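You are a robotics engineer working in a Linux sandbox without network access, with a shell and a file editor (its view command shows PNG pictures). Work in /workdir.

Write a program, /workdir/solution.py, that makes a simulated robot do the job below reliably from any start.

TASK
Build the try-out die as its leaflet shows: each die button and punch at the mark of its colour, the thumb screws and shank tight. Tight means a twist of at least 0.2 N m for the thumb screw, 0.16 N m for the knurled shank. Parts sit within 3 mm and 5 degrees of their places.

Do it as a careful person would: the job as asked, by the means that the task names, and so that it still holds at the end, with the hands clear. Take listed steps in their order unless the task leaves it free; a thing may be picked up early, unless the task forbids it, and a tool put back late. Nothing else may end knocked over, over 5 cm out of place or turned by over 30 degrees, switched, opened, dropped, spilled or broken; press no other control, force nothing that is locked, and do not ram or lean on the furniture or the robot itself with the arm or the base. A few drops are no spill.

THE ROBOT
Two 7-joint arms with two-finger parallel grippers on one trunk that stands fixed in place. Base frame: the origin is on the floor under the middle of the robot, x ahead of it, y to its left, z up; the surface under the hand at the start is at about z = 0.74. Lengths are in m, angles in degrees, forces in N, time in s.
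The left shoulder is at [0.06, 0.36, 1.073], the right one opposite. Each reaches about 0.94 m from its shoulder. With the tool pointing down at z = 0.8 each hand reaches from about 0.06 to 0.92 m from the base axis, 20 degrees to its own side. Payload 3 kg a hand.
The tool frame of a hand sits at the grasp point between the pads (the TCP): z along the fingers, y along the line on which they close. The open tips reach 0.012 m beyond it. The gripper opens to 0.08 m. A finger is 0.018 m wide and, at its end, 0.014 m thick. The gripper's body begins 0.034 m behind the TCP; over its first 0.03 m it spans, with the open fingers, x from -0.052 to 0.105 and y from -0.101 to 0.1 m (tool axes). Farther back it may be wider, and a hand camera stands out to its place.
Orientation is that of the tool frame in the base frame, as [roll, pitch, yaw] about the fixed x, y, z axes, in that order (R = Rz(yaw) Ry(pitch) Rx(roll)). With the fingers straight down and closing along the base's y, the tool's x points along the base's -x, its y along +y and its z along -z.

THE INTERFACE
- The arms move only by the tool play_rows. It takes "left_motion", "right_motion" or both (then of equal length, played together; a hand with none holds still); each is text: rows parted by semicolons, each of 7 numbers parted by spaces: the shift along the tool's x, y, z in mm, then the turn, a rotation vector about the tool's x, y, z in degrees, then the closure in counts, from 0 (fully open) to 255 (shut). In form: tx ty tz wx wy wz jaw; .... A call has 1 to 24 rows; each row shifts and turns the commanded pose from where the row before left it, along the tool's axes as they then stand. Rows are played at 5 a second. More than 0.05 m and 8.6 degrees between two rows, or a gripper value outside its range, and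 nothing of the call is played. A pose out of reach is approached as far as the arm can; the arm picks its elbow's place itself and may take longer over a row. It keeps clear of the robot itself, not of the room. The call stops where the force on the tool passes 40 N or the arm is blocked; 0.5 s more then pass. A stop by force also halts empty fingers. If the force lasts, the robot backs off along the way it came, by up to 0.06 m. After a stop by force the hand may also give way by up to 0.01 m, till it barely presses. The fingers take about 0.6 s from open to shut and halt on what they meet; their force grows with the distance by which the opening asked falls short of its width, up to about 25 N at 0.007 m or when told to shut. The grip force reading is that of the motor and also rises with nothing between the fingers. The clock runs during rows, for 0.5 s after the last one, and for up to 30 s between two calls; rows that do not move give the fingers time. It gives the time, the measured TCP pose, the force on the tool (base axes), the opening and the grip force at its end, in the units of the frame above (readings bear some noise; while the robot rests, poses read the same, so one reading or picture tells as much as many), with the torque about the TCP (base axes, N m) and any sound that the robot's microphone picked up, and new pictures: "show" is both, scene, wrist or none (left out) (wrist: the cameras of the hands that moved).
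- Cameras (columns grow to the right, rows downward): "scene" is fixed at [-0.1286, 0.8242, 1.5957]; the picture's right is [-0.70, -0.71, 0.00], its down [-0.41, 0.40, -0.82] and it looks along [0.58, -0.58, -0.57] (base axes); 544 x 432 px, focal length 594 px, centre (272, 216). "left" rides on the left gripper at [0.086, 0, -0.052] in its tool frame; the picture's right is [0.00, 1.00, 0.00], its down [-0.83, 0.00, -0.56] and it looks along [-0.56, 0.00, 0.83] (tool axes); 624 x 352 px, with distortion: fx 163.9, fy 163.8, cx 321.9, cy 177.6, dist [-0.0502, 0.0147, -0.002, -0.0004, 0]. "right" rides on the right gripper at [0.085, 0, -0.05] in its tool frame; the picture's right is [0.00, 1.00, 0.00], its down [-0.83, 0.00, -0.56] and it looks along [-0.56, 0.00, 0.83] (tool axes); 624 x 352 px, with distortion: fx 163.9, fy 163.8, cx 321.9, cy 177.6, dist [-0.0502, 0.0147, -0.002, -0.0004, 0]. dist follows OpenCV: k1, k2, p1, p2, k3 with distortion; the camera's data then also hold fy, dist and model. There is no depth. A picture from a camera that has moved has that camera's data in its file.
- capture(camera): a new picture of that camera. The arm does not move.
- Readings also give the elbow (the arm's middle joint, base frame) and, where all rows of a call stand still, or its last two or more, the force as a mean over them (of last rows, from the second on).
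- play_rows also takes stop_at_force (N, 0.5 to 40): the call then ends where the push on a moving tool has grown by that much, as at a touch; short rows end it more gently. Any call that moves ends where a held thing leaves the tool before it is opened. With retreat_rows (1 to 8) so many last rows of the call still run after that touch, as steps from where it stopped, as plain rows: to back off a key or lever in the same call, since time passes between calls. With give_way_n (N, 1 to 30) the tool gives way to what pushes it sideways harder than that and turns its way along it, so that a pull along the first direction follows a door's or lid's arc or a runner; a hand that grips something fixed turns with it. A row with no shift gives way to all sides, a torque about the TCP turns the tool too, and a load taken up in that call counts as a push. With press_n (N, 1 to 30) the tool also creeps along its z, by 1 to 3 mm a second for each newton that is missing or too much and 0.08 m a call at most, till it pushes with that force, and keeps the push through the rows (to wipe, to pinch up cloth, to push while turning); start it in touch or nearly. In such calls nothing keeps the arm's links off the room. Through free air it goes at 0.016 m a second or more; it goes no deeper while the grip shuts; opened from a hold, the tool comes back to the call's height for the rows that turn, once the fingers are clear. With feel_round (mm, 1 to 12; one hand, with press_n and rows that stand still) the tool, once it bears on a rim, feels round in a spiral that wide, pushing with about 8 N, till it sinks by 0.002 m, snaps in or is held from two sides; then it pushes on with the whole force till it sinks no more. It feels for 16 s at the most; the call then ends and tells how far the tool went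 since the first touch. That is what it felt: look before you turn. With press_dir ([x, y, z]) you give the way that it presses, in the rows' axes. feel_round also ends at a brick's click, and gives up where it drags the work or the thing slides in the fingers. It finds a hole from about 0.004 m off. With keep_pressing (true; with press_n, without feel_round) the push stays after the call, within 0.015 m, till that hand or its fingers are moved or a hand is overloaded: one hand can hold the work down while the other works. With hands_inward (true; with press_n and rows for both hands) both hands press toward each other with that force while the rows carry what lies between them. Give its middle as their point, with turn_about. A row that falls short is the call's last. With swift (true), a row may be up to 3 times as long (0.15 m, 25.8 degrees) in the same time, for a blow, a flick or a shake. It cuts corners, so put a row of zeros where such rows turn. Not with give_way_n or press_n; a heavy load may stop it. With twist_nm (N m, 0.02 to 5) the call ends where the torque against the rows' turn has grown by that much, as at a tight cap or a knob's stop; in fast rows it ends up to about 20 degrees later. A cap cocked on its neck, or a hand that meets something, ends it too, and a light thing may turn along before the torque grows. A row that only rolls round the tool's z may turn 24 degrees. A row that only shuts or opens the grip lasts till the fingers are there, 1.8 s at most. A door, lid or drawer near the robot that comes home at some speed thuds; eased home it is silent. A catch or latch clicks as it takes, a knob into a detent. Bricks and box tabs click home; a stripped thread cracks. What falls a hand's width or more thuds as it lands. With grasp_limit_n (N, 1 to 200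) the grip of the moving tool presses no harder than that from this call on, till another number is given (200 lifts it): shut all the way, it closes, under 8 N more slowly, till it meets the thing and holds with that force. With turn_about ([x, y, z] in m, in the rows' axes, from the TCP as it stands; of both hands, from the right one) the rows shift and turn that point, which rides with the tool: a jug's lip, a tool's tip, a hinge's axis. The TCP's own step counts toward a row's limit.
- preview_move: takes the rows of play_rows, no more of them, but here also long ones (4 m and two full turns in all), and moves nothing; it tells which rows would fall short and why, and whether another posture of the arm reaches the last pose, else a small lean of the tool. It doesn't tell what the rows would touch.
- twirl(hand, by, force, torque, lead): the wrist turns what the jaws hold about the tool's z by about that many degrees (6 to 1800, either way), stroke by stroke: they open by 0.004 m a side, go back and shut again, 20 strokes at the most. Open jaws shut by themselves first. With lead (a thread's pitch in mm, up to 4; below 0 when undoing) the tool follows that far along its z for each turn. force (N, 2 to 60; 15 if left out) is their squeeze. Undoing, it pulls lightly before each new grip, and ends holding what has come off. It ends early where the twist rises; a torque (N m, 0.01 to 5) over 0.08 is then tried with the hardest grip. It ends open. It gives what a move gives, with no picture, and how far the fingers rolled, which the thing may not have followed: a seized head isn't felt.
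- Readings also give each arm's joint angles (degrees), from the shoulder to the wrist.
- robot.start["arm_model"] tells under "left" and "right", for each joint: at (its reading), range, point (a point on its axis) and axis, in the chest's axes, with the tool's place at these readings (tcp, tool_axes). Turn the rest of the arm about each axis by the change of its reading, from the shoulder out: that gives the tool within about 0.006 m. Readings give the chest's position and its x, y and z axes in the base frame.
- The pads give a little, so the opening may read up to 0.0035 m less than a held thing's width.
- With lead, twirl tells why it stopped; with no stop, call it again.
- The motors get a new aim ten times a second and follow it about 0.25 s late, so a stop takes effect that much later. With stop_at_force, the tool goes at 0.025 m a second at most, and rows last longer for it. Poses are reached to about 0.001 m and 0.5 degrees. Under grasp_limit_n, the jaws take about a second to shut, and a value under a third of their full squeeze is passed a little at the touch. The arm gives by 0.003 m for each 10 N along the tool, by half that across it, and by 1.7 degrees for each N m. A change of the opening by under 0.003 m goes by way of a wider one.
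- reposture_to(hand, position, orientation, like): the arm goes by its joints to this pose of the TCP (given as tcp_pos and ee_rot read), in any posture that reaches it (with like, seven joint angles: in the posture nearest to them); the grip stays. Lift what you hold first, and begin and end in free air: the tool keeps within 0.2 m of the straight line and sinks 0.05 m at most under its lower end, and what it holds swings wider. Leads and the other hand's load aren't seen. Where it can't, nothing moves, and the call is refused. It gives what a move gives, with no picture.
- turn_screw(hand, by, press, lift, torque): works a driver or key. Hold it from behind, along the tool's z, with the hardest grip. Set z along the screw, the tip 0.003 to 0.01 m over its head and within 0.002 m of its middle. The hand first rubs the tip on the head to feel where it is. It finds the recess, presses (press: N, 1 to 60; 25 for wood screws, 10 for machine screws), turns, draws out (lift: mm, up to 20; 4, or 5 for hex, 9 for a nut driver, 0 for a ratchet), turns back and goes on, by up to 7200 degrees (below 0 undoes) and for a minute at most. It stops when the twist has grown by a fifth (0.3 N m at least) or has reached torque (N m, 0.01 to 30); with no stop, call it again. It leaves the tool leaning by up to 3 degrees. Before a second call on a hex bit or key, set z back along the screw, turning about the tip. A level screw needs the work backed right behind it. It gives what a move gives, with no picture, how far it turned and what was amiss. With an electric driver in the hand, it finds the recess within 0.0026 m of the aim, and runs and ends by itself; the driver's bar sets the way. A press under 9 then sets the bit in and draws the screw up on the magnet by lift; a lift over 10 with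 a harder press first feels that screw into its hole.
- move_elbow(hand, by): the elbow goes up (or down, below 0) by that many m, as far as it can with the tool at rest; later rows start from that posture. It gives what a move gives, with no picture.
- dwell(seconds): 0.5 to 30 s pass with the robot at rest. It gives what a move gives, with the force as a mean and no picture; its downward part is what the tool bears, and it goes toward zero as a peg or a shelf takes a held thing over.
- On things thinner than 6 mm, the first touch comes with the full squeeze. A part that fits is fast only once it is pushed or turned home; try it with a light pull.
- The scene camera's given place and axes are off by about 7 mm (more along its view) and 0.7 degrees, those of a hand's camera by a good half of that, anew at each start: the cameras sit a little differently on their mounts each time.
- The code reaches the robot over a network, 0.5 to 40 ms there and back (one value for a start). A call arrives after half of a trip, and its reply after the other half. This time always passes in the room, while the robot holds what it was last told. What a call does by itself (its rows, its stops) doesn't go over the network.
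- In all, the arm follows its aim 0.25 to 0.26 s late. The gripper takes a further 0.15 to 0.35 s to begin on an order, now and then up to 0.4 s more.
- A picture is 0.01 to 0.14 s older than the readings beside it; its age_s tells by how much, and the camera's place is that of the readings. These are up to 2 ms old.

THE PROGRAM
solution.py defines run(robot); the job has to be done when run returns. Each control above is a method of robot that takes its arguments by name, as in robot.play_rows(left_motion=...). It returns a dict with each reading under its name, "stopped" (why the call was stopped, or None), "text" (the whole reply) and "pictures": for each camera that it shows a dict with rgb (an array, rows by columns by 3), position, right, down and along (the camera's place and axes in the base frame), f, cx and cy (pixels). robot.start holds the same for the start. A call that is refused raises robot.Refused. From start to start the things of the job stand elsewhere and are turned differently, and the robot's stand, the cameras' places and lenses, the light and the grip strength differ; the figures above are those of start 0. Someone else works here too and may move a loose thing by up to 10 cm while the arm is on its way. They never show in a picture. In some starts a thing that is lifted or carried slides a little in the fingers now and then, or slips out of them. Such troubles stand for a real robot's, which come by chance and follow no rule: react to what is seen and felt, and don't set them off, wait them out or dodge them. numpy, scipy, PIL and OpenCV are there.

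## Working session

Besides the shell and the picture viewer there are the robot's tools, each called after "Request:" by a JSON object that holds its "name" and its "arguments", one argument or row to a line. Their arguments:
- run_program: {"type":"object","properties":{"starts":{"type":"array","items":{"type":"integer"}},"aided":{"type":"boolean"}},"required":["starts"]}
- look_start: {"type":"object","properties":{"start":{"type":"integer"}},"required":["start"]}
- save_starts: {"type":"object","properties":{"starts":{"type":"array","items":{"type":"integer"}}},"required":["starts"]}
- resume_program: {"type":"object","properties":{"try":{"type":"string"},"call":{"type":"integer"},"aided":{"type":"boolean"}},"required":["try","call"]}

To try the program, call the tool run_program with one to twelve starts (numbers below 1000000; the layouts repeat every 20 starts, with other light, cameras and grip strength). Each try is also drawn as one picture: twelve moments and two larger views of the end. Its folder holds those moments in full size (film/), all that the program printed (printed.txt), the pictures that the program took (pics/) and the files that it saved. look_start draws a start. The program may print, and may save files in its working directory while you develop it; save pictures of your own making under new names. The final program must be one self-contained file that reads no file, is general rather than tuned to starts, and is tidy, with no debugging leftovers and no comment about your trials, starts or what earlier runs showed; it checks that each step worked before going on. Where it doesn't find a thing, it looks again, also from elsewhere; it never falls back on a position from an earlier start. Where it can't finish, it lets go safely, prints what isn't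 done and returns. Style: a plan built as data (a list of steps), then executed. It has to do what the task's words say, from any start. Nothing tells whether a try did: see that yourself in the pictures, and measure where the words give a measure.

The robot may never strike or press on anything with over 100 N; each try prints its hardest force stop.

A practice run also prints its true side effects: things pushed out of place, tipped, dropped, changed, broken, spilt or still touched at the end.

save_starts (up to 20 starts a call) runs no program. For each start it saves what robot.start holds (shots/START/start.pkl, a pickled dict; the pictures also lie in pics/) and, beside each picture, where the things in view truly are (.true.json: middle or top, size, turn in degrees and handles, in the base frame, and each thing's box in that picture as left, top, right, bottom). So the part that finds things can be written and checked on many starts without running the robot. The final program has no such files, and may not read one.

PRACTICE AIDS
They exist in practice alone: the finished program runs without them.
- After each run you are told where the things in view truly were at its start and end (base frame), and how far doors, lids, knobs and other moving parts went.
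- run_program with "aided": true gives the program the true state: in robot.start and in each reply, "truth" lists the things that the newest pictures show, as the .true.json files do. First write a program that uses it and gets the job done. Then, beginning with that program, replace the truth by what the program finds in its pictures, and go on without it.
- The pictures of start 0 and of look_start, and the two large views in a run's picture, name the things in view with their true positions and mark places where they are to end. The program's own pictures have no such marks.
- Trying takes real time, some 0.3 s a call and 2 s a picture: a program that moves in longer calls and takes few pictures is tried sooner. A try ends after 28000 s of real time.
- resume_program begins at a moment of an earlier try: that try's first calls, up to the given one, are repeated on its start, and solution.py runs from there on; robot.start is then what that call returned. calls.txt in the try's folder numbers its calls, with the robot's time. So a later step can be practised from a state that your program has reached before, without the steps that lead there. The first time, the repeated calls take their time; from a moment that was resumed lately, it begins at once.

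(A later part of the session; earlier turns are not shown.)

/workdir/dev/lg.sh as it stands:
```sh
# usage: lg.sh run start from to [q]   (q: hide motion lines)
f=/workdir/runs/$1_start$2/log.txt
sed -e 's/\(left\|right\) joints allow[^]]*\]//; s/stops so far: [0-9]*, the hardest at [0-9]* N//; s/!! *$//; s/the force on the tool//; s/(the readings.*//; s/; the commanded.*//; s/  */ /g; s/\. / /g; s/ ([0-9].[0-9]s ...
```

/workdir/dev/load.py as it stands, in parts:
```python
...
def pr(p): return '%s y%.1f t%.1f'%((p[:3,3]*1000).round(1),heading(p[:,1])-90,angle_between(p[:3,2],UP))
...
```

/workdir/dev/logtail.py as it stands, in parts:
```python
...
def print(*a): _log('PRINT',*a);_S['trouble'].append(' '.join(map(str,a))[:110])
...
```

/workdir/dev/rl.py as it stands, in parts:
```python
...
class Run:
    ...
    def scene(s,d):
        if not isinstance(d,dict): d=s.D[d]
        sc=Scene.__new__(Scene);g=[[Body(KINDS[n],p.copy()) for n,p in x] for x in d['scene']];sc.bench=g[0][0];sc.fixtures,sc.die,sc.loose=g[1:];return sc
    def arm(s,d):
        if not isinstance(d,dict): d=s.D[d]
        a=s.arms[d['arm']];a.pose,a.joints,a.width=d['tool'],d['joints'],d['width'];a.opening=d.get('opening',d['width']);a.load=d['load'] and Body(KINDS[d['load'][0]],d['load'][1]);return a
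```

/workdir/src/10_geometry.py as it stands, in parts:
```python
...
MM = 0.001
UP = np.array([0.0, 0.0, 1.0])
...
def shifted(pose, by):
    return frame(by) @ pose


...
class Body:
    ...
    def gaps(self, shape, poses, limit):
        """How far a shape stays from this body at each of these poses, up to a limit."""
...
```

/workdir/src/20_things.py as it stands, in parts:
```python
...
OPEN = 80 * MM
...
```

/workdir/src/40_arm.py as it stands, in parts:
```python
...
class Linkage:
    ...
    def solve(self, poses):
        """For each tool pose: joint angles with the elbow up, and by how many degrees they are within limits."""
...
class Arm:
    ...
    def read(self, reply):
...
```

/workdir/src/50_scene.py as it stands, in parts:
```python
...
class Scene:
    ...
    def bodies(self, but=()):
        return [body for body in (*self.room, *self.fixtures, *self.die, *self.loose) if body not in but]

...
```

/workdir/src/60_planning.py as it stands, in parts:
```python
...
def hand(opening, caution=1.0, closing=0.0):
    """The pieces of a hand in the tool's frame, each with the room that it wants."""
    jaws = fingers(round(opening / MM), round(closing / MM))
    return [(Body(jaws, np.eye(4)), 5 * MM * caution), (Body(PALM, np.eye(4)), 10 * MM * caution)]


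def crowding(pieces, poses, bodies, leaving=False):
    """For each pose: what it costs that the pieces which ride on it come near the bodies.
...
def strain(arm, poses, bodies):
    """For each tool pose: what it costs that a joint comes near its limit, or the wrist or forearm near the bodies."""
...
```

Request:
{"name": "run_program", "arguments": {
  "starts": [83,85,77,71,70,74,78,76,68,73],
  "aided": true
}}

```text
start 83: the program ran to its end; ended at 820 s after 323 calls; force stops 0; side effects: ds button black on the floor; picture: runs/021_start83/film.png
truly, at the start (base frame, m): die shoe middle [0.276, -0.598, 0.792], turned 54.0 degrees; gold die button middle [0.521, -0.266, 0.762], turned -20.0 degrees; gold punch middle [0.748, -0.371, 0.769], turned 128.0 degrees; black die button middle [0.66, -0.181, 0.75], turned -21.0 degrees; black punch middle [0.605, -0.437, 0.781], turned -87.0 degrees; silver die button middle [0.536, -0.223, 0.75], turned -7.0 degrees; silver punch middle [0.741, -0.28, 0.769], turned -50.0 degrees; brass collar middle [0.612, -0.148, 0.748], turned -45.0 degrees; die spring middle [0.768, -0.305, 0.755], turned -68.0 degrees; brass collar middle [0.394, -0.348, 0.748], turned -103.0 degrees; die spring middle [0.789, -0.364, 0.755], turned -47.0 degrees; guide plate middle [0.168, -0.882, 0.767], turned -142.0 degrees; punch plate middle [0.079, -0.769, 0.768], turned -142.0 degrees; top plate middle [0.123, -0.825, 0.775], turned -142.0 degrees; thumb screw middle [0.506, -0.398, 0.773], turned -123.0 degrees; thumb screw middle [0.458, -0.515, 0.752], turned 136.0 degrees
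truly, at the end (base frame, m): die shoe middle [0.276, -0.598, 0.792], turned 54.0 degrees; gold die button middle [0.262, -0.619, 0.764], turned 57.0 degrees; gold punch middle [0.748, -0.371, 0.769], turned 128.0 degrees; black die button middle [0.029, -0.435, 0.008], turned 154.0 degrees; black punch middle [0.605, -0.437, 0.781], turned -87.0 degrees; silver die button middle [0.536, -0.223, 0.75], turned -7.0 degrees; silver punch middle [0.741, -0.28, 0.769], turned -50.0 degrees; brass collar middle [0.612, -0.148, 0.748], turned -45.0 degrees; die spring middle [0.768, -0.305, 0.755], turned -68.0 degrees; brass collar middle [0.394, -0.348, 0.748], turned -103.0 degrees; guide plate middle [0.168, -0.882, 0.767], turned -142.0 degrees; punch plate middle [0.079, -0.769, 0.768], turned -142.0 degrees; top plate middle [0.123, -0.825, 0.775], turned -142.0 degrees; thumb screw middle [0.506, -0.398, 0.773], turned -123.0 degrees; thumb screw middle [0.458, -0.515, 0.752], turned 136.0 degrees; knurled shank middle [0.613, -0.369, 0.772], turned -106.0 degrees
cpu 225 5 ['fit the black die button: no black die button is to be seen', "CRASH n(T)>2 and T[-1]==T[-2]==T[-3]) or _S['t']>3500: raise"]

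start 85: the program ran to its end; ended at 2388 s after 842 calls; force stops 0; side effects: none; picture: runs/021_start85/film.png
truly, at the start (base frame, m): die shoe middle [0.601, -0.16, 0.792], turned -84.0 degrees; gold die button middle [0.522, 0.206, 0.75], turned -163.0 degrees; gold punch middle [0.73, 0.278, 0.783], turned -90.0 degrees; black die button middle [0.533, 0.362, 0.75], turned 79.0 degrees; black punch middle [0.786, 0.209, 0.769], turned 18.0 degrees; silver die button middle [0.558, 0.297, 0.762], turned 28.0 degrees; silver punch middle [0.715, 0.365, 0.77], turned -47.0 degrees; brass collar middle [0.621, 0.419, 0.748], turned -22.0 degrees; die spring middle [0.667, 0.048, 0.755], turned 91.0 degrees; brass collar middle [0.619, 0.046, 0.748], turned -106.0 degrees; die spring middle [0.678, 0.248, 0.767], turned -73.0 degrees; guide plate middle [0.728, -0.435, 0.767], turned -87.0 degrees; punch plate middle [0.584, -0.442, 0.768], turned -87.0 degrees; top plate middle [0.656, -0.439, 0.775], turned -87.0 degrees; thumb screw middle [0.611, 0.1, 0.761], turned -40.0 degrees; thumb screw middle [0.651, 0.107, 0.754], turned 39.0 degrees
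truly, at the end (base frame, m): die shoe middle [0.603, -0.119, 0.792], turned -89.0 degrees; die spring middle [0.602, -0.044, 0.803], turned 134.0 degrees; brass collar middle [0.602, -0.043, 0.77], turned -140.0 degrees; die spring middle [0.604, -0.195, 0.803], turned -142.0 degrees; guide plate middle [0.603, -0.12, 0.783], turned -89.0 degrees; punch plate middle [0.603, -0.119, 0.824], turned -89.0 degrees; top plate middle [0.603, -0.119, 0.843], turned -89.0 degrees; thumb screw middle [0.603, -0.167, 0.843], turned 48.0 degrees; thumb screw middle [0.602, -0.071, 0.849], turned -78.0 degrees; knurled shank middle [0.692, 0.186, 0.772], turned -50.0 degrees; try-out die leaflet middle [0.835, -0.107, 0.873], turned -90.0 degrees; plate board middle [0.657, -0.439, 0.751], turned -87.0 degrees; spares carton middle [0.874, -0.196, 1.185], turned -92.0 degrees; spares carton middle [0.882, -0.137, 1.185], turned -87.0 degrees; spares carton middle [0.878, -0.255, 1.185], turned -90.0 degrees; spares carton middle [0.878, -0.078, 1.185], turned -94.0 degrees
cpu 256 5 ['tighten the thumb screw: the right hand finds no clear way', "CRASH n(T)>2 and T[-1]==T[-2]==T[-3]) or _S['t']>3500: raise"]

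start 77: the program ran to its end; ended at 2615 s after 912 calls; force stops 0; side effects: none; picture: runs/021_start77/film.png
truly, at the start (base frame, m): die shoe middle [0.618, -0.106, 0.792], turned 113.0 degrees; gold die button middle [0.531, 0.269, 0.75], turned 45.0 degrees; gold punch middle [0.73, 0.278, 0.783], turned -90.0 degrees; black die button middle [0.595, 0.387, 0.75], turned -23.0 degrees; black punch middle [0.772, 0.167, 0.769], turned 121.0 degrees; silver die button middle [0.583, 0.288, 0.762], turned -90.0 degrees; silver punch middle [0.79, 0.382, 0.769], turned -168.0 degrees; brass collar middle [0.768, 0.225, 0.748], turned 122.0 degrees; die spring middle [0.683, 0.342, 0.767], turned 30.0 degrees; brass collar middle [0.8, 0.298, 0.748], turned -159.0 degrees; die spring middle [0.556, 0.095, 0.755], turned -33.0 degrees; guide plate middle [0.705, -0.435, 0.767], turned -88.0 degrees; punch plate middle [0.561, -0.441, 0.768], turned -88.0 degrees; top plate middle [0.633, -0.438, 0.775], turned -88.0 degrees; thumb screw middle [0.634, 0.093, 0.748], turned 83.0 degrees; thumb screw middle [0.701, 0.149, 0.774], turned -45.0 degrees
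truly, at the end (base frame, m): die shoe middle [0.588, -0.119, 0.792], turned 93.0 degrees; die spring middle [0.584, -0.043, 0.803], turned -166.0 degrees; die spring middle [0.592, -0.195, 0.803], turned -163.0 degrees; guide plate middle [0.588, -0.119, 0.783], turned 93.0 degrees; punch plate middle [0.587, -0.119, 0.824], turned 93.0 degrees; top plate middle [0.588, -0.119, 0.843], turned -87.0 degrees; thumb screw middle [0.59, -0.167, 0.843], turned 115.0 degrees; thumb screw middle [0.585, -0.071, 0.843], turned 150.0 degrees; knurled shank middle [0.588, -0.119, 0.866], turned 61.0 degrees; plate board middle [0.633, -0.438, 0.751], turned -88.0 degrees
cpu 357 3 ['fit the brass collar: something is in the way of the fingers', 'The die is built.']

start 71: the program ran to its end; ended at 2706 s after 914 calls; force stops 0; side effects: none; picture: runs/021_start71/film.png
truly, at the start (base frame, m): die shoe middle [0.621, -0.164, 0.792], turned -44.0 degrees; gold die button middle [0.599, 0.125, 0.762], turned 8.0 degrees; gold punch middle [0.7, 0.171, 0.758], turned -54.0 degrees; black die button middle [0.577, 0.287, 0.75], turned -67.0 degrees; black punch middle [0.711, 0.067, 0.781], turned 178.0 degrees; silver die button middle [0.58, 0.164, 0.762], turned -36.0 degrees; silver punch middle [0.8, 0.224, 0.769], turned 124.0 degrees; brass collar middle [0.711, 0.268, 0.754], turned 56.0 degrees; die spring middle [0.533, 0.124, 0.755], turned 15.0 degrees; brass collar middle [0.637, 0.324, 0.748], turned -134.0 degrees; die spring middle [0.778, 0.283, 0.755], turned 124.0 degrees; guide plate middle [0.727, -0.538, 0.767], turned -90.0 degrees; punch plate middle [0.654, -0.375, 0.753], turned 101.0 degrees; top plate middle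 [0.808, -0.553, 0.753], turned -78.0 degrees; thumb screw middle [0.631, 0.048, 0.775], turned -90.0 degrees; thumb screw middle [0.684, -0.019, 0.761], turned 160.0 degrees
truly, at the end (base frame, m): die shoe middle [0.6, -0.104, 0.792], turned -93.0 degrees; brass collar middle [0.604, -0.029, 0.77], turned -119.0 degrees; die spring middle [0.604, -0.028, 0.803], turned -84.0 degrees; die spring middle [0.597, -0.181, 0.803], turned -33.0 degrees; guide plate middle [0.6, -0.105, 0.783], turned -93.0 degrees; punch plate middle [0.6, -0.104, 0.824], turned 87.0 degrees; top plate middle [0.6, -0.104, 0.843], turned -93.0 degrees; thumb screw middle [0.602, -0.056, 0.843], turned 6.0 degrees; thumb screw middle [0.598, -0.152, 0.843], turned 62.0 degrees; knurled shank middle [0.6, -0.104, 0.866], turned -39.0 degrees
cpu 366 1 ['The die is built.']

start 70: the program ran to its end; ended at 2547 s after 968 calls; force stops 0; side effects: none; picture: runs/021_start70/film.png
truly, at the start (base frame, m): die shoe middle [0.623, -0.214, 0.792], turned 125.0 degrees; gold die button middle [0.53, 0.087, 0.75], turned 164.0 degrees; gold punch middle [0.76, 0.196, 0.769], turned -58.0 degrees; black die button middle [0.583, 0.233, 0.762], turned -90.0 degrees; black punch middle [0.761, 0.107, 0.769], turned 92.0 degrees; silver die button middle [0.545, 0.196, 0.75], turned 127.0 degrees; silver punch middle [0.73, 0.228, 0.783], turned -90.0 degrees; brass collar middle [0.81, 0.038, 0.748], turned 154.0 degrees; die spring middle [0.823, 0.126, 0.755], turned 108.0 degrees; brass collar middle [0.786, 0.243, 0.748], turned -165.0 degrees; die spring middle [0.718, 0.281, 0.751], turned -178.0 degrees; guide plate middle [0.756, -0.551, 0.767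], turned -95.0 degrees; punch plate middle [0.613, -0.539, 0.768], turned -95.0 degrees; top plate middle [0.685, -0.545, 0.775], turned -95.0 degrees; thumb screw middle [0.604, -0.032, 0.761], turned 159.0 degrees; thumb screw middle [0.691, -0.005, 0.761], turned -25.0 degrees
truly, at the end (base frame, m): die shoe middle [0.6, -0.178, 0.792], turned 84.0 degrees; gold punch middle [0.598, -0.204, 0.809], turned 67.0 degrees; black punch middle [0.6, -0.179, 0.809], turned -24.0 degrees; silver punch middle [0.602, -0.154, 0.809], turned 148.0 degrees; die spring middle [0.593, -0.254, 0.803], turned 79.0 degrees; brass collar middle [0.608, -0.103, 0.77], turned -167.0 degrees; die spring middle [0.608, -0.103, 0.803], turned 26.0 degrees; guide plate middle [0.6, -0.179, 0.783], turned 84.0 degrees; punch plate middle [0.6, -0.179, 0.824], turned -96.0 degrees; top plate middle [0.6, -0.179, 0.843], turned -96.0 degrees; thumb screw middle [0.605, -0.131, 0.843], turned 94.0 degrees; thumb screw middle [0.595, -0.226, 0.843], turned 25.0 degrees; knurled shank middle [0.6, -0.179, 0.866], turned 15.0 degrees
cpu 264 2 ['fit the thumb screw: the thumb screw is no longer where it w', 'The die is built.']

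start 74: the program ran to its end; ended at 1823 s after 823 calls; force stops 0; side effects: none; picture: runs/021_start74/film.png
truly, at the start (base frame, m): die shoe middle [0.623, -0.11, 0.792], turned -70.0 degrees; gold die button middle [0.557, 0.227, 0.762], turned 37.0 degrees; gold punch middle [0.806, 0.245, 0.769], turned -32.0 degrees; black die button middle [0.573, 0.355, 0.762], turned 176.0 degrees; black punch middle [0.748, 0.129, 0.781], turned 21.0 degrees; silver die button middle [0.583, 0.288, 0.762], turned -90.0 degrees; silver punch middle [0.73, 0.328, 0.783], turned -90.0 degrees; brass collar middle [0.529, 0.327, 0.748], turned -65.0 degrees; die spring middle [0.661, 0.122, 0.767], turned -79.0 degrees; brass collar middle [0.746, 0.375, 0.748], turned -81.0 degrees; die spring middle [0.605, 0.175, 0.767], turned -172.0 degrees; guide plate middle [0.733, -0.446, 0.767], turned -93.0 degrees; punch plate middle [0.532, -0.414, 0.746], turned 90.0 degrees; top plate middle [0.661, -0.443, 0.775], turned -93.0 degrees; thumb screw middle [0.618, 0.052, 0.761], turned 58.0 degrees; thumb screw middle [0.683, 0.067, 0.761], turned -64.0 degrees
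truly, at the end (base frame, m): die shoe middle [0.59, -0.096, 0.792], turned -88.0 degrees; die spring middle [0.589, -0.02, 0.803], turned -74.0 degrees; die spring middle [0.593, -0.172, 0.803], turned -169.0 degrees; guide plate middle [0.59, -0.096, 0.783], turned -88.0 degrees; punch plate middle [0.59, -0.096, 0.824], turned 92.0 degrees; top plate middle [0.59, -0.096, 0.843], turned -88.0 degrees; thumb screw middle [0.592, -0.144, 0.843], turned -44.0 degrees; thumb screw middle [0.589, -0.048, 0.843], turned 59.0 degrees; knurled shank middle [0.59, -0.096, 0.866], turned -94.0 degrees; plate board middle [0.661, -0.443, 0.751], turned -93.0 degrees
cpu 229 1 ['The die is built.']

start 78: the program ran to its end; ended at 2111 s after 911 calls; force stops 0; side effects: none; picture: runs/021_start78/film.png
truly, at the start (base frame, m): die shoe middle [0.635, 0.001, 0.792], turned 63.0 degrees; gold die button middle [0.53, 0.303, 0.75], turned 162.0 degrees; gold punch middle [0.708, 0.348, 0.758], turned -179.0 degrees; black die button middle [0.583, 0.433, 0.762], turned -90.0 degrees; black punch middle [0.785, 0.294, 0.769], turned -65.0 degrees; silver die button middle [0.615, 0.39, 0.762], turned 157.0 degrees; silver punch middle [0.712, 0.497, 0.746], turned -176.0 degrees; brass collar middle [0.561, 0.508, 0.748], turned -146.0 degrees; die spring middle [0.812, 0.409, 0.755], turned -47.0 degrees; brass collar middle [0.524, -0.087, 0.748], turned -75.0 degrees; die spring middle [0.61, 0.524, 0.755], turned 177.0 degrees; guide plate middle [0.723, -0.34, 0.767], turned -90.0 degrees; punch plate middle [0.579, -0.34, 0.768], turned -90.0 degrees; top plate middle [0.822, -0.329, 0.753], turned -146.0 degrees; thumb screw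 middle [0.631, 0.248, 0.775], turned -90.0 degrees; thumb screw middle [0.647, 0.167, 0.761], turned 59.0 degrees
truly, at the end (base frame, m): die shoe middle [0.624, 0.017, 0.792], turned 72.0 degrees; gold punch middle [0.709, 0.414, 0.758], turned -178.0 degrees; black punch middle [0.785, 0.294, 0.769], turned -65.0 degrees; silver punch middle [0.712, 0.497, 0.746], turned -176.0 degrees; brass collar middle [0.647, 0.089, 0.77], turned 0.0 degrees; die spring middle [0.601, -0.056, 0.803], turned 83.0 degrees; brass collar middle [0.6, -0.055, 0.77], turned 53.0 degrees; die spring middle [0.647, 0.089, 0.803], turned -63.0 degrees; guide plate middle [0.624, 0.016, 0.783], turned 72.0 degrees; punch plate middle [0.624, 0.017, 0.824], turned -108.0 degrees; top plate middle [0.822, -0.329, 0.753], turned -146.0 degrees; thumb screw middle [0.631, 0.248, 0.775], turned -90.0 degrees; thumb screw middle [0.647, 0.167, 0.761], turned 59.0 degrees; knurled shank middle [0.598, 0.52, 0.76], turned -102.0 degrees; punch board middle [0.655, 0.338, 0.772], turned -90.0 degrees; try-out die leaflet middle [0.835, -0.007, 0.873], turned -90.0 degrees
cpu 366 5 ['fit the gold punch: the gold punch does not come to sit in i', "CRASH n(T)>2 and T[-1]==T[-2]==T[-3]) or _S['t']>3500: raise"]

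start 76: the program ran to its end; ended at 2500 s after 905 calls; force stops 0; side effects: none; picture: runs/021_start76/film.png
truly, at the start (base frame, m): die shoe middle [0.618, -0.106, 0.792], turned -158.0 degrees; gold die button middle [0.569, 0.217, 0.762], turned 51.0 degrees; gold punch middle [0.697, 0.252, 0.758], turned -112.0 degrees; black die button middle [0.562, 0.422, 0.75], turned 125.0 degrees; black punch middle [0.73, 0.228, 0.783], turned -90.0 degrees; silver die button middle [0.526, 0.275, 0.75], turned 35.0 degrees; silver punch middle [0.701, 0.334, 0.781], turned -37.0 degrees; brass collar middle [0.806, 0.295, 0.748], turned -120.0 degrees; die spring middle [0.701, 0.085, 0.755], turned -46.0 degrees; brass collar middle [0.532, 0.236, 0.748], turned -7.0 degrees; die spring middle [0.668, 0.416, 0.755], turned 177.0 degrees; guide plate middle [0.704, -0.443, 0.767], turned -90.0 degrees; punch plate middle [0.56, -0.444, 0.768], turned -90.0 degrees; top plate middle [0.655, -0.285, 0.753], turned -150.0 degrees; thumb screw middle [0.627, 0.119, 0.773], turned -23.0 degrees; thumb screw middle [0.679, 0.148, 0.775], turned -90.0 degrees
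truly, at the end (base frame, m): die shoe middle [0.626, -0.051, 0.792], turned -116.0 degrees; gold punch middle [0.636, -0.029, 0.809], turned 25.0 degrees; black punch middle [0.625, -0.051, 0.809], turned 163.0 degrees; silver punch middle [0.614, -0.074, 0.809], turned -154.0 degrees; brass collar middle [0.592, -0.119, 0.77], turned -60.0 degrees; die spring middle [0.659, 0.018, 0.803], turned -69.0 degrees; brass collar middle [0.658, 0.017, 0.77], turned -126.0 degrees; die spring middle [0.593, -0.119, 0.803], turned 78.0 degrees; guide plate middle [0.625, -0.051, 0.783], turned -116.0 degrees; punch plate middle [0.625, -0.051, 0.824], turned -116.0 degrees; top plate middle [0.625, -0.051, 0.843], turned -116.0 degrees; thumb screw middle [0.604, -0.094, 0.843], turned -171.0 degrees; thumb screw middle [0.646, -0.008, 0.843], turned 140.0 degrees; knurled shank middle [0.625, -0.051, 0.866], turned -39.0 degrees; plate board middle [0.632, -0.443, 0.751], turned -90.0 degrees
cpu 313 1 ['The die is built.']

start 68: the program ran to its end; ended at 2086 s after 940 calls; force stops 0; side effects: none; picture: runs/021_start68/film.png
truly, at the start (base frame, m): die shoe middle [0.642, -0.245, 0.792], turned 106.0 degrees; gold die button middle [0.569, 0.199, 0.762], turned 31.0 degrees; gold punch middle [0.77, 0.229, 0.769], turned -67.0 degrees; black die button middle [0.615, 0.286, 0.762], turned 10.0 degrees; black punch middle [0.74, 0.124, 0.781], turned -96.0 degrees; silver die button middle [0.61, 0.235, 0.762], turned 76.0 degrees; silver punch middle [0.779, 0.308, 0.752], turned -74.0 degrees; brass collar middle [0.531, 0.154, 0.748], turned 85.0 degrees; die spring middle [0.777, 0.335, 0.755], turned -98.0 degrees; brass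 collar middle [0.807, 0.276, 0.748], turned -89.0 degrees; die spring middle [0.543, 0.325, 0.755], turned -1.0 degrees; guide plate middle [0.712, -0.502, 0.767], turned -94.0 degrees; punch plate middle [0.568, -0.492, 0.768], turned -94.0 degrees; top plate middle [0.64, -0.497, 0.775], turned -94.0 degrees; thumb screw middle [0.641, 0.043, 0.761], turned -42.0 degrees; thumb screw middle [0.676, -0.006, 0.761], turned 63.0 degrees
truly, at the end (base frame, m): die shoe middle [0.594, -0.107, 0.792], turned 90.0 degrees; die spring middle [0.594, -0.03, 0.803], turned -148.0 degrees; brass collar middle [0.594, -0.031, 0.77], turned 14.0 degrees; die spring middle [0.593, -0.183, 0.803], turned 44.0 degrees; guide plate middle [0.594, -0.107, 0.783], turned 90.0 degrees; punch plate middle [0.594, -0.107, 0.824], turned -90.0 degrees; top plate middle [0.593, -0.107, 0.843], turned -90.0 degrees; thumb screw middle [0.594, -0.059, 0.843], turned 73.0 degrees; thumb screw middle [0.594, -0.155, 0.843], turned -44.0 degrees; knurled shank middle [0.593, -0.107, 0.866], turned -51.0 degrees; plate board middle [0.64, -0.497, 0.751], turned -94.0 degrees
cpu 309 1 ['The die is built.']

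start 73: the program ran to its end; ended at 2781 s after 1034 calls; force stops 0; side effects: none; picture: runs/021_start73/film.png
truly, at the start (base frame, m): die shoe middle [0.614, -0.075, 0.792], turned 121.0 degrees; gold die button middle [0.531, 0.305, 0.75], turned -56.0 degrees; gold punch middle [0.758, 0.315, 0.769], turned 39.0 degrees; black die button middle [0.607, 0.43, 0.748], turned 178.0 degrees; black punch middle [0.777, 0.224, 0.769], turned -60.0 degrees; silver die button middle [0.539, 0.351, 0.748], turned 110.0 degrees; silver punch middle [0.793, 0.42, 0.769], turned -143.0 degrees; brass collar middle [0.576, 0.132, 0.748], turned 57.0 degrees; die spring middle [0.781, 0.378, 0.751], turned -90.0 degrees; brass collar middle [0.557, 0.079, 0.748], turned 1.0 degrees; die spring middle [0.691, 0.48, 0.755], turned 7.0 degrees; guide plate middle [0.737, -0.391, 0.767], turned -92.0 degrees; punch plate middle [0.593, -0.387, 0.768], turned -92.0 degrees; top plate middle [0.665, -0.389, 0.775], turned -92.0 degrees; thumb screw middle [0.631, 0.198, 0.775], turned -90.0 degrees; thumb screw middle [0.707, 0.154, 0.761], turned 142.0 degrees
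truly, at the end (base frame, m): die shoe middle [0.632, -0.008, 0.792], turned 72.0 degrees; gold punch middle [0.624, -0.031, 0.81], turned -173.0 degrees; black punch middle [0.632, -0.008, 0.809], turned 97.0 degrees; silver punch middle [0.639, 0.016, 0.81], turned 84.0 degrees; brass collar middle [0.655, 0.064, 0.77], turned -40.0 degrees; die spring middle [0.608, -0.081, 0.803], turned -92.0 degrees; brass collar middle [0.608, -0.08, 0.77], turned 132.0 degrees; die spring middle [0.656, 0.065, 0.803], turned -133.0 degrees; guide plate middle [0.632, -0.008, 0.783], turned 72.0 degrees; punch plate middle [0.632, -0.008, 0.824], turned -108.0 degrees; top plate middle [0.631, -0.007, 0.843], turned -108.0 degrees; thumb screw middle [0.647, 0.038, 0.843], turned 41.0 degrees; thumb screw middle [0.617, -0.054, 0.843], turned -24.0 degrees; knurled shank middle [0.631, -0.007, 0.866], turned 137.0 degrees; plate board middle [0.665, -0.389, 0.751], turned -92.0 degrees
cpu 335 2 ['fit the black die button: the black die button is no longer ', 'The die is built.']
```

```bash
cd /workdir; cat /tmp/train_g.txt; grep PRINT runs/021_*/log.txt | cut -c10-170; grep -l leant runs/021_*/log.txt; sh dev/lg.sh 021 83 215 330 | cut -c1-180
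```

```text
6591 213
start68/log.txt:2085.6  PRINT The die is built.
start70/log.txt:1568.8  PRINT fit the thumb screw: the thumb screw is no longer where it was
start70/log.txt:2546.9  PRINT The die is built.
start71/log.txt:2705.6  PRINT The die is built.
start73/log.txt: 362.4  PRINT fit the black die button: the black die button is no longer where it was
start73/log.txt:2781.3  PRINT The die is built.
start74/log.txt:1823.3  PRINT The die is built.
start76/log.txt:2499.7  PRINT The die is built.
start77/log.txt: 127.6  PRINT bring the die shoe within reach: the die shoe is not where it was
start77/log.txt: 806.4  PRINT fit the brass collar: something is in the way of the fingers at the brass collar
start77/log.txt:2615.0  PRINT The die is built.
start78/log.txt: 172.5  PRINT fit the gold die button: the gold die button is no longer where it was
start78/log.txt:1541.2  PRINT fit the gold punch: the gold punch does not come to sit in its place
start78/log.txt:1838.2  PRINT fit the gold punch: the gold punch does not come to sit in its place
start78/log.txt:2111.0  PRINT fit the gold punch: the gold punch does not come to sit in its place
start83/log.txt: 278.1  PRINT fit the black die button: the black die button slipped out of the fingers
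start83/log.txt: 419.9  PRINT fit the black die button: no black die button is to be seen
start83/log.txt: 543.6  PRINT fit the black die button: no black die button is to be seen
start83/log.txt: 820.1  PRINT fit the black die button: no black die button is to be seen
start85/log.txt:1497.0  PRINT fit the top plate: there is no room to put the top plate down as it is held
start85/log.txt:2388.0  PRINT tighten the thumb screw: the right hand finds no clear way
start85/log.txt:2388.0  PRINT tighten the thumb screw: the right hand finds no clear way
start85/log.txt:2388.0  PRINT tighten the thumb screw: the right hand finds no clear way
 236.4  play_ r 1 [ 583.8 -170.6 846.4] F [-0.1, -0.2, -0.5] w 29.9 [ 6 23 13 126 -10 33 102.]
 241.2  play_ r 19 [ 660.9 -180.6 788.9] F [-0.3, 0.0, 0.9] w 29.9 [ -8 46 29 100 -35 52 -15.]
 242.6  move_ r 1 by=0.016316390607212572 [ 661 -180.2 789.2] F [0.1, 0.5, -0.1] w 29.9
 243.9  view 28
 248.0  play_ r 8 stop_=8 [ 660.9 -180.6 758.1] F [-0.4, -0.1, 0.1] w 29.9
 249.0  play_ r 1 stop_=10 [ 659.9 -180.5 759.1] F [-0.5, -0.1, 0.1] w 29.9
 250.6  play_ r 1 [ 659.8 -180.5 758.9] F [0.7, 0.1, -0.6] w 14.7 [ 4 46 15 100 -24 46 -22.]
 253.5  play_ r 10 [ 660.9 -180.6 788.9] F [-0.2, 0.1, -0.3] w 14.7 [ 3 42 16 101 -23 48 -22.]
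 254.8  view 29
 254.8 lock_on black die button 0.45
 254.8 check_load black die button [ 660.4 -181.3 769.8] y54.4 t0.2 err [-0.6 -0.3 -0.2] trueT 0 hold [-2.5 0 18.8] y180.0 t170.0
 254.8 put black die button
 274.1  play_ r 24 [ 566.3 -204.8 834 ] F [0.4, 0.1, 0.1] w 14.7 [ -1 24 19 125 -22 41 -28.]
 278.1  play_ r 24 [ 477.9 -351.6 864.9] F [0.1, -0.5, 0.0] w 0.1 [-13 3 16 150 -20 31 -53.] !! heard: thud stopped in row 16 (right hand): the held thing left the tool
 278.1 PRINT fit the black die button: the black die button slipped out of the fingers
 278.1 recover
 278.1 let_go
 281.2  play_ r 1 [ 478.5 -350.7 864.7] F [0.2, -0.7, 0.1] w 9.9 [-13 3 16 150 -20 31 -53.]
 284.7  play_ r 8 [ 481 -344.4 903.9] F [-0.4, 0.1, -0.2] w 9.9 [-12 -3 16 150 -14 37 -57.]
 286.7  play_ r 1 [ 480.9 -344.5 903.8] F [-0.5, 0.6, -0.9] w 79.9 [-12 -3 16 150 -14 37 -57.]
 293.2  play_ r 13 [ 374.4 -598.2 888.9] F [-0.4, 0.2, -0.5] w 79.9 [-30 -6 -8 157 -1 28 -82.]
 294.5  view 30
 299.3  play_ r 8 [ 346.2 -597.9 889.6] F [-0.9, 0.1, 0.4] w 79.9 [-35 -9 -5 161 -2 28 -38.]
 300.6  view 31
 300.6 find_die die shoe [ 275.9 -598.3 740 ] y54.5 t0.0 err [-0.1 -0.3 -0.5] trueT 0
 305.5  play_ r 13 [ 549 -352.5 835 ] F [-0.2, 0.2, -0.2] w 79.9 [-14 16 14 139 -9 26 7.]
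 306.9  view 32
 311.8  play_ r 8 [ 540.9 -317.5 836.1] F [-0.2, 0.3, -0.6] w 79.9 [ -3 15 7 141 -4 24 53.]
 313.1  view 33
 316.8  play_ r 6 [ 451.9 -337.2 836.3] F [0.1, 0.0, -0.4] w 79.9 [ -6 4 9 157 -2 18 35.]
 318.1  view 34
 318.1 find_parts missing ['black die button']
 318.1 overview
 328.8  play_ r 24 [ 183.3 -709.3 1062.1] F [0.2, -0.2, 0.8] w 79.9 [-33 -38 -35 150 -22 65 -28.]
```

```bash
cd /workdir && sh dev/lg.sh 021 78 1150 1850 q | grep -v "BLOCKED\|push gold" | cut -c1-170 | head -40; grep "holds False gold punch" runs/021_start78/log.txt | awk 'NR%2' | cut -c1-120 | head -14
```

```text
1205.0 plan_push 4.4 [706.6 380 775.1] y-177.1 t158.0 [ -6 124 0.]
1229.5  play_ l 10 stop_=10 [706.3 380.7 812.8] F [-1.6, 1.5, 0.6] w 0.0 !! stopped in row 4 (left hand): changed by as much as was asked
1245.7 plan_push 4.5 [706.2 380 775 ] y3.1 t158.0 [ -7 124 0.]
1270.7  play_ l 11 stop_=10 [706.5 378.6 812.6] F [-1.5, 0.9, 1.2] w 0.0 !! stopped in row 4 (left hand): changed by as much as was asked
1288.6 plan_push 4.7 [706.5 380 775.1] y-177.3 t158.0 [ -6 124 0.]
1323.7  play_ l 11 stop_=10 [706.3 379.3 812.8] F [-0.4, -0.3, 0.4] w 0.0 !! stopped in row 3 (left hand): changed by as much as was asked
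1340.4 plan_push 5.0 [706.3 379.9 774.5] y3.5 t158.0 [ -8 124 0.]
1370.9  play_ l 10 stop_=10 [706 380.6 812.4] F [0.1, 0.7, -0.1] w 0.0 !! stopped in row 4 (left hand): changed by as much as was asked
1389.3 plan_push 5.0 [706.6 379.7 774.8] y-177.1 t158.0 [ -6 124 0.]
1414.7  play_ l 10 stop_=10 [706.2 379.6 812.7] F [0.7, -0.5, -0.8] w 0.1 !! stopped in row 4 (left hand): changed by as much as was asked
1432.4 plan_push 12.4 [704.1 366.3 774.3] y3.2 t142.0 [ -7 124 0.]
1456.0 plan_transfer knurled shank [654.6 308.1 748.4] y12.3 t0.0 left cost 1.5 lean 0 hold [-0 0 34.] y180.0 t180.0 out [ 0 0 30.]
1456.0 take knurled shank
1479.6 lock_on knurled shank 0.24
1479.6 check_load knurled shank [654.8 307.4 778.4] y12.0 t0.5 hold [-0.1 0 33.9] y180.0 t180.0
1488.8 lock_on knurled shank 0.40
1488.8 check_load knurled shank [599.3 520.2 757.5] y0.3 t0.3 hold [-0.1 -0 31 ] y-180.0 t180.0
1494.4 lower True
1512.8 plan_push 5.1 [703.3 379.7 775.2] y3.2 t142.0 [ -7 124 0.]
1537.9  play_ l 11 stop_=10 [703.2 380 808.7] F [0.5, 0.8, 1.1] w 0.1 !! stopped in row 5 (left hand): changed by as much as was asked
1541.2 PRINT fit the gold punch: the gold punch does not come to sit in its place
1541.2 recover
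1568.5 plan_push 4.4 [706.4 379.8 775.2] y2.8 t158.0 [ -6 124 0.]
1584.4  play_ l 10 stop_=10 [705.9 379.8 812.3] F [-0.5, 0.3, 0.2] w 0.1 !! stopped in row 4 (left hand): changed by as much as was asked
1602.2 plan_push 4.9 [704.2 366.1 774.3] y2.9 t142.0 [ -6 124 0.]
1620.4  play_ l 10 stop_=10 [703.2 366 808.6] F [-1.3, -0.5, 0.9] w 0.2 !! stopped in row 4 (left hand): changed by as much as was asked
1637.3 plan_push 5.4 [706.7 380 774.7] y2.8 t158.0 [ -6 124 0.]
1652.1  play_ l 10 stop_=10 [706.6 379.8 812.7] F [-0.5, 0.5, 1.7] w 0.0 !! stopped in row 4 (left hand): changed by as much as was asked
1668.9 plan_push 4.5 [706.9 380 775 ] y-176.7 t158.0 [ -7 124 0.]
1689.7  play_ l 10 stop_=10 [706.8 380.8 812.6] F [-0.7, -0.8, 1.3] w 0.0 !! stopped in row 4 (left hand): changed by as much as was asked
1706.4 plan_push 4.7 [703.7 379.7 774.9] y3.5 t142.0 [ -8 124 0.]
1731.5  play_ l 10 stop_=10 [702.8 380.4 808.2] F [-2.6, 1.4, 0.3] w 0.1 !! stopped in row 4 (left hand): changed by as much as was asked
1747.9 plan_push 5.2 [706.9 380.1 774.9] y3.2 t158.0 [ -7 124 0.]
1763.5  play_ l 11 stop_=10 [707.7 380.1 813.2] F [-1.5, -0.2, 0.3] w 0.0 !! stopped in row 4 (left hand): changed by as much as was asked
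1779.7 plan_push 4.4 [706.5 379.9 775.1] y2.8 t158.0 [ -6 124 0.]
1799.9  play_ l 10 stop_=10 [705.9 380.1 812.3] F [-1.1, 0.6, 0.6] w 0.1 !! stopped in row 4 (left hand): changed by as much as was asked
1817.3 plan_push 4.9 [706.7 379.6 775.2] y-176.9 t158.0 [ -7 124 0.]
1835.0  play_ l 11 stop_=10 [708 380.6 813.3] F [-1.2, 0.7, 1.1] w 0.0 !! stopped in row 4 (left hand): changed by as much as was asked
1838.2 PRINT fit the gold punch: the gold punch does not come to sit in its place
1838.2 recover
1126.5  holds False gold punch [708.5 318.4 756.4] y11.5 t86.0 err [-0.4 -0.2  0.5] trueT 87 off [ 90.9 355.4 -50.5] (0.
1245.7  holds False gold punch [710.4 384.7 756.6] y168.1 t85.7 err [-0.2  0.   0.8] trueT 87 off [ 92.1 421.7 -50.2] (0
1340.4  holds False gold punch [710.5 384.6 756.5] y102.7 t86.0 err [-0.3 -0.   0.5] trueT 87 off [ 92.  421.6 -50.5] (0
1432.4  holds False gold punch [710.5 384.8 756.4] y21.7 t86.7 err [-0.2  0.2  0.2] trueT 87 off [ 92.1 421.9 -50.8] (0.
1568.5  holds False gold punch [710.6 384.5 756.5] y161.1 t85.3 err [ 0.2 -0.1  0.9] trueT 87 off [ 92.7 421.8 -50.1] (0
1637.3  holds False gold punch [711.  384.7 756.4] y24.1 t85.8 err [0.6 0.1 0.6] trueT 87 off [ 93.1 422.  -50.4] (0.0s)
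1706.4  holds False gold punch [710.8 384.5 756.3] y23.9 t85.9 err [-0.  -0.1  0.4] trueT 87 off [ 92.5 421.9 -50.6] (0.
1779.7  holds False gold punch [710.7 384.6 756.4] y25.8 t85.4 err [0.3 0.  0.8] trueT 87 off [ 92.8 422.  -50.2] (0.0s)
1864.8  holds False gold punch [710.5 384.9 756.5] y69.5 t86.3 err [-0.1  0.3  0.5] trueT 87 off [ 92.  421.7 -50.5] (0.
1935.8  holds False gold punch [710.8 384.6 756.2] y12.1 t85.6 err [ 0.4 -0.   0.5] trueT 87 off [ 92.5 421.4 -50.5] (0.
1998.5  holds False gold punch [711.1 384.6 756.2] y137.5 t85.3 err [ 0.6 -0.1  0.7] trueT 87 off [ 92.7 421.4 -50.3] (0
2060.1  holds False gold punch [710.9 384.4 756.4] y125.7 t85.7 err [ 0.4 -0.2  0.6] trueT 87 off [ 92.5 421.2 -50.4] (0
```

```bash
cd /workdir && sh dev/lg.sh 021 85 1470 1500 | cut -c1-180;  sh dev/lg.sh 021 85 2340 2390 | cut -c1-180 | head -30
```

```text
1471.2  play_ r 5 [ 675.6 -508.6 834.9] F [1.0, -1.1, -0.1] w 79.8 [-20 34 7 108 -6 39 -10.]
1472.4  view 134
1475.4  play_ r 7 [ 694.3 -375 834.2] F [0.6, -0.4, 0.5] w 79.8 [ -6 34 5 108 -5 38 17.]
1476.6  view 135
1476.6 plan_transfer top plate [ 656.3 -438.6 761.8] y92.7 t0.0 err [ 0.3 0.4 -0.2] trueT 0 right cost 0.7 lean 0 hold [-0 0 14.] y180.0 t180.0 out [ 0 0 30.]
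1476.6 take top plate
1480.7  play_ r 1 [ 694.3 -375.4 834.3] F [0.5, 0.1, -0.5] w 54.0 [ -6 34 5 108 -5 38 17.]
1484.6  play_ r 16 [ 656 -439.5 805.5] F [-0.3, 0.4, 0.1] w 54.0 [-32 36 25 114 -26 35 -84.]
1485.8  view 136
1488.6  play_ r 8 stop_=8 [ 655.1 -438.3 775.2] F [0.1, -0.1, 0.5] w 54.0
1489.5  play_ r 1 stop_=10 [ 655.4 -439.2 775.1] F [0.7, -0.3, 0.2] w 54.0
1490.4  play_ r 1 stop_=10 [ 657.6 -437.8 776.8] F [0.3, 0.4, 0.2] w 54.0
1491.3  play_ r 1 stop_=10 [ 655.9 -438.8 776.3] F [-0.5, 0.3, 0.1] w 54.0
1493.0  play_ r 1 [ 655.7 -439.1 776.3] F [-0.1, 0.4, -0.6] w 39.6 [-31 40 23 113 -27 33 -82.]
1495.8  play_ r 10 [ 656.8 -438.7 804.7] F [-0.7, -0.3, -2.1] w 6.6 [-32 36 25 114 -25 35 -84.]
1497.0  view 137
1497.0 lock_on top plate 0.34
1497.0 check_load top plate [ 656.8 -438.3 790.2] y92.7 t0.1 err [-0.1 0.7 17.2] trueT 0 hold [-0.5 0 14.5] y180.0 t180.0
1497.0 put top plate
1497.0 PRINT fit the top plate: there is no room to put the top plate down as it is held
1497.0 recover
1497.0 put
2384.3  twirl r 1 by=1080 force=15 torqu=0.30000000000000004 lead=1.0 [ 603.2 -167.3 869.9] F [0.0, -0.6, -0.2] w 38.1 !! fingers rolled: 900.0 strokes: 6
2386.7  play_ r 5 [ 603.1 -167.2 889.3] F [-0.5, -0.1, 0.6] w 35.8 [ 49 22 -30 122 18 40 119.]
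2388.0  play_ r 1 [ 603.1 -167.2 889.2] F [-1.1, 0.0, -0.9] w 79.8 [ 49 22 -30 122 18 40 119.]
2388.0 PRINT tighten the thumb screw: the right hand finds no clear way
2388.0 recover
2388.0 PRINT tighten the thumb screw: the right hand finds no clear way
2388.0 recover
2388.0 PRINT tighten the thumb screw: the right hand finds no clear way
2388.0 Traceback (most recent call last):
```

```bash
cd /workdir && export OMP_NUM_THREADS=1; sed -n 21,80p src/10_geometry.py; sed -n 186,204p src/10_geometry.py; sed -n 220,272p src/10_geometry.py; cat > /tmp/a.py <<'E'
exec(open('/workdir/dev/rl.py').read())
R=Run(21,85);x=R.X[0];a=R.arm(x);sc=R.scene(x);B=sc.bodies()
print(pr(a.pose),a.joints,a.linkage.solve([a.pose]),pr(x['target']),a.linkage.low,a.linkage.high)
ps=np.array([shifted(a.pose,UP*h*.012) for h in range(8)])
print(strain(a,ps,B),crowding(hand(OPEN,3),ps,B,True))
for piece,_ in hand(OPEN):
    for b in B:
        g=b.gaps(piece.shape,ps,.03)
        if g.min()<.02: print(piece.kind.name,b.kind.name,(g/MM).round(1))
E
python /tmp/a.py; sh dev/lg.sh 021 85 1990 2390 | tail -22 | cut -c1-200
```

```text
def frame(position=(0, 0, 0), axes=None):
    """A pose as a 4 x 4 matrix."""
    pose = np.eye(4)
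    pose[:3, 3] = position
    if axes is not None:
        pose[:3, :3] = axes
    return pose


def turn(axis, degrees):
    """A pose that only turns, about "x", "y" or "z"."""
    i, j = {"x": (1, 2), "y": (2, 0), "z": (0, 1)}[axis]
    cos, sin = np.cos(np.radians(degrees)), np.sin(np.radians(degrees))
    pose = np.eye(4)
    pose[i, i], pose[i, j], pose[j, i], pose[j, j] = cos, -sin, sin, cos
    return pose


def inverse(pose):
    return np.linalg.inv(pose)


def apply(pose, points):
    """The points as the pose carries them; with a stack of poses, one set of points for each."""
    shift = pose[:3, 3] if pose.ndim == 2 else pose[:, None, :3, 3]
    return np.asarray(points) @ np.swapaxes(pose[..., :3, :3], -1, -2) + shift


def shifted(pose, by):
    return frame(by) @ pose


def nudged(pose, step):
    """The pose shifted by step[:3] and turned in place by step[3:], both in base axes."""
    return frame(pose[:3, 3] + step[:3], cv2.Rodrigues(np.asarray(step[3:], float))[0] @ pose[:3, :3])


def step_between(start, end):
    """The step for which nudged(start, step) is end."""
    rotation = Rotation.from_matrix(end[:3, :3] @ start[:3, :3].T)
    return np.r_[end[:3, 3] - start[:3, 3], rotation.as_rotvec()]


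def mismatch(a, b):
    """How far apart two poses are, in metres; a degree counts as a millimetre."""
    step = step_between(a, b)
    return max(norm(step[:3]), np.degrees(norm(step[3:])) * MM)


def along_lines(knots, metres, degrees):
    """Poses on the straight lines from knot to knot, at most so far apart, and closer at both ends."""
    steps = [step_between(a, b) for a, b in zip(knots, knots[1:])]
    marks = np.cumsum([0] + [max(norm(step[:3]) / metres, np.degrees(norm(step[3:])) / degrees, 1e-6) for step in steps])
    strides = np.ones(int(np.ceil(marks[-1])))
    if len(strides) > 1:
        strides = np.r_[0.4, strides[1:], 0.6, 0.2]
    stops = np.interp(np.cumsum(strides) / strides.sum() * marks[-1], marks, range(len(knots)))[:-1]
    return np.array([nudged(knots[int(at)], steps[int(at)] * (at % 1)) for at in stops] + [knots[-1]])


        return first

    def distance(self, points, limit=np.inf):
        """The distance of each point from the body, below 0 inside, up to a limit."""
        points = np.ascontiguousarray(np.moveaxis(points, -1, 0))
        low, high = points.reshape(3, -1).min(1) - limit, points.reshape(3, -1).max(1) + limit

        def from_rounds(rounds):
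            for x, y, z0, z1, r in rounds:
                if low[0] < x + r and x - r < high[0] and low[1] < y + r and y - r < high[1] and low[2] < z1:
                    yield box_distance([np.hypot(points[0] - x, points[1] - y) - r,
                                        np.maximum(z0 - points[2], points[2] - z1)])

        boxes = [box_distance([np.maximum(a - along, along - b) for along, (a, b) in zip(points, box)])
                 for box in self.boxes[np.all((self.boxes[..., 1] > low) & (self.boxes[..., 0] < high), 1)]]
        nearest = functools.reduce(np.minimum, [*boxes, *from_rounds(self.rounds)], np.full(points.shape[1:], limit))
        for hole in from_rounds(self.holes + np.array([0, 0, -MM, 3 * MM, 0])):
            nearest = np.maximum(nearest, -hole)
        return nearest
class Body:
    """A kind of thing at a pose in the base frame."""

    def __init__(self, kind, pose, movable=False):
        self.kind, self.shape, self.pose = kind, kind.shape, pose
        self.movable = movable  # plans may count on its being put aside first

    @property
    def middle(self):
        return apply(self.pose, self.shape.middle)

    @property
    def sight(self):
        """The point to look at."""
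        return self.middle + UP * max(self.hull[:, 2].max() - self.middle[2] - 4 * MM, 0)

    @property
    def hull(self):
        return apply(self.pose, self.shape.hull)

    @property
    def tilt(self):
        return angle_between(self.pose[:3, 2], UP)

    def hit(self, eye, rays, grow=0.0):
        """How far each ray of length 1 runs from the eye to the body (inf: it misses)."""
        first = np.full(len(rays), np.inf, np.float32)
        to_middle = (self.middle - eye).astype(rays.dtype)
        near = to_middle @ to_middle - (rays @ to_middle) ** 2 < (self.shape.reach + 2 * grow) ** 2
        if near.any():
            first[near] = self.shape.hit(apply(inverse(self.pose), eye), rays[near] @ self.pose[:3, :3], grow)
        return first

    def distance(self, points, limit=np.inf):
        return self.shape.distance(apply(inverse(self.pose), points), limit)

    def gaps(self, shape, poses, limit):
        """How far a shape stays from this body at each of these poses, up to a limit."""
        to_here = inverse(self.pose) @ poses
        to_there, gaps = inverse(to_here), np.full(len(poses), limit)
        middles = apply(to_here, [shape.middle])[:, 0]
        near = self.shape.distance(middles) < shape.reach + limit
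        near &= shape.distance(apply(to_there, [self.shape.middle])[:, 0]) < self.shape.reach + limit
        if near.any():
            close = np.all((self.shape.hull > middles[near].min(0) - shape.reach - limit)
                           & (self.shape.hull < middles[near].max(0) + shape.reach + limit), 1)
            if close.any():
                gaps[near] = shape.distance(apply(to_there[near], self.shape.hull[close]), limit).min(1)
            back = self.shape.distance(apply(to_here[near], shape.hull), limit).min(1)
            gaps[near] = np.minimum(gaps[near], back)
        return gaps

    def outline(self, eye):
[ 603.1 -167.2  889.2] y-112.2 t179.0 [ 48.9  22.2 -29.8 121.6  18.5  39.9 118.9] (array([[ 19.2 ,  19.31,   0.22, 122.04,   1.42,  38.22, 130.49]]), array([-11.49])) [ 622.8 -234.8  920. ] y-75.0 t180.0 [-164.  -99. -164.    6. -164.  -33. -209.] [164.  99. 164. 174. 164. 179. 119.]
[106.39 106.4  106.42 106.43 106.44 106.46 106.47 106.48] [0. 0. 0. 0. 0. 0. 0. 0.]
2024.5 went_down True thumb screw [602.7 -71.3 828 ] y-118.7 t0.0 err [0.7 0.7 0 ] trueT 0
2024.5 STEP tighten the thumb screw cpu 234
2032.6  play_ l 24 [ 411.4 397.1 1073.5] F [-0.2, -0.6, 0.6] w 80.1 [ 38 -46 -39 150 -28 70 19.]
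2033.9  play_ l 3 [ 359 396.4 1073.7] F [0.4, -0.5, 0.1] w 80.1 [ 33 -57 -34 157 -29 76 20.]
2035.5  move_ l 1 by=0.04579020709774517 [ 359.3 396 1073.3] F [-0.3, -0.4, -0.8] w 80.1
2040.4  play_ r 18 [ 603.7 -165.7 901.5] F [0.2, -0.7, 0.5] w 79.8 [ 10 19 10 121 -5 41 -37.]
2041.8  play_ r 1 [ 603.7 -165.8 901.7] F [-0.2, -0.5, -0.6] w 36.0 [ 10 19 10 121 -5 41 -37.]
2044.3  play_ r 9 stop_=10 [ 605.3 -167.6 870.3] F [0.9, 0.7, 0.1] w 36.0
2045.2  play_ r 1 stop_=10 [ 604.7 -167.3 871 ] F [0.4, 1.1, -0.2] w 36.0
2111.7  twirl r 1 by=1080 force=15 torqu=0.30000000000000004 lead=1.0 [ 603.4 -167.4 868.8] F [-0.7, -0.4, -0.3] w 38.2 !! fingers rolled: 1080.0 strokes: 7
2175.3  twirl r 1 by=1080 force=15 torqu=0.30000000000000004 lead=1.0 [ 603.2 -167.6 868 ] F [0.5, 0.7, -0.4] w 38.2 !! fingers rolled: 900.0 strokes: 6
2244.2  twirl r 1 by=1080 force=15 torqu=0.30000000000000004 lead=1.0 [ 603.3 -167.5 868.6] F [-0.2, -0.7, 0.2] w 38.2 !! fingers rolled: 890.0 strokes: 6
2315.0  twirl r 1 by=1080 force=15 torqu=0.30000000000000004 lead=1.0 [ 603 -166.6 869.6] F [0.4, -0.3, 0.2] w 38.1 !! fingers rolled: 900.0 strokes: 6
2384.3  twirl r 1 by=1080 force=15 torqu=0.30000000000000004 lead=1.0 [ 603.2 -167.3 869.9] F [0.0, -0.6, -0.2] w 38.1 !! fingers rolled: 900.0 strokes: 6
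2386.7  play_ r 5 [ 603.1 -167.2 889.3] F [-0.5, -0.1, 0.6] w 35.8 [ 49 22 -30 122 18 40 119.]
2388.0  play_ r 1 [ 603.1 -167.2 889.2] F [-1.1, 0.0, -0.9] w 79.8 [ 49 22 -30 122 18 40 119.]
2388.0 PRINT tighten the thumb screw: the right hand finds no clear way
2388.0 recover
2388.0 PRINT tighten the thumb screw: the right hand finds no clear way
2388.0 recover
2388.0 PRINT tighten the thumb screw: the right hand finds no clear way
2388.0 Traceback (most recent call last):
```

```bash
cd /workdir && for s in 68 70 71 73 74 76 77; do echo $s $(grep -h "twirl" runs/021_start$s/log.txt | sed 's/.*rolled: \([0-9]*\).0 strokes: \([0-9]*\)/\1/; s/stopped[^:]*: //; s/the twist .* torque asked.*/OK|/; s/\(.\{60\}\).*/\1/'); done; grep -h twirl runs/01[6-9]*/log.txt runs/021*/log.txt | sed 's/.*strokes: [0-9]*//' | sed 's/[0-9.]\+/N/g' | sort | uniq -c; ls runs | grep 020; cat runs/020*/printed.txt | cut -c1-250 | head -40; grep -n "twirl" runs/021_start85/calls.txt | cut -c1-150
```

```text
68 1070 900 282 OK| 1080 900 415 OK| 1080 184 OK|
70 1080 900 272 OK| 1080 910 195 OK| 1080 43 OK|
71 1070 900 236 OK| 1080 900 276 OK| 1080 420 700 237 OK|
73 1080 900 200 OK| 1070 900 235 OK| 1070 268 OK|
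74 1070 900 282 OK| 1080 900 210 OK| 1080 226 OK|
76 1080 900 416 OK| 1070 900 272 OK| 1070 272 OK|
77 1080 900 251 OK| 1080 900 272 OK| 1080 2 OK|
     96 
      3  stopped: it turns too hard, or the strokes slip, at about N N m
      1  stopped: the grip shut on nothing
      2  stopped: the jaws are shut, and hold nothing
     55  stopped: the twist at the wrist rose to the torque asked for
020_start63
13 [ 0.648 -0.373  0.822] [8.7, 5.3, -2.4]
16 [ 0.614 -0.398  0.828] [0.2, -0.6, -0.1]
19 [ 0.586 -0.41   0.834] [0.1, -0.1, -0.3]
22 [ 0.555 -0.428  0.84 ] [-0.7, 0.6, -0.6]
25 [ 0.526 -0.445  0.847] [-0.1, -0.9, -0.3]
28 [ 0.498 -0.459  0.855] [3.4, 7.7, 1.9]
31 [ 0.467 -0.48   0.858] [5.2, 6.3, 1.6]
34 [ 0.435 -0.497  0.864] [5.7, 7.2, 1.9]
38 [ 0.394 -0.523  0.872] [0.4, 0.2, -0.4]
836:836 2111.7 s twirl
837:837 2175.3 s twirl
838:838 2244.2 s twirl
839:839 2315.0 s twirl
840:840 2384.3 s twirl
```

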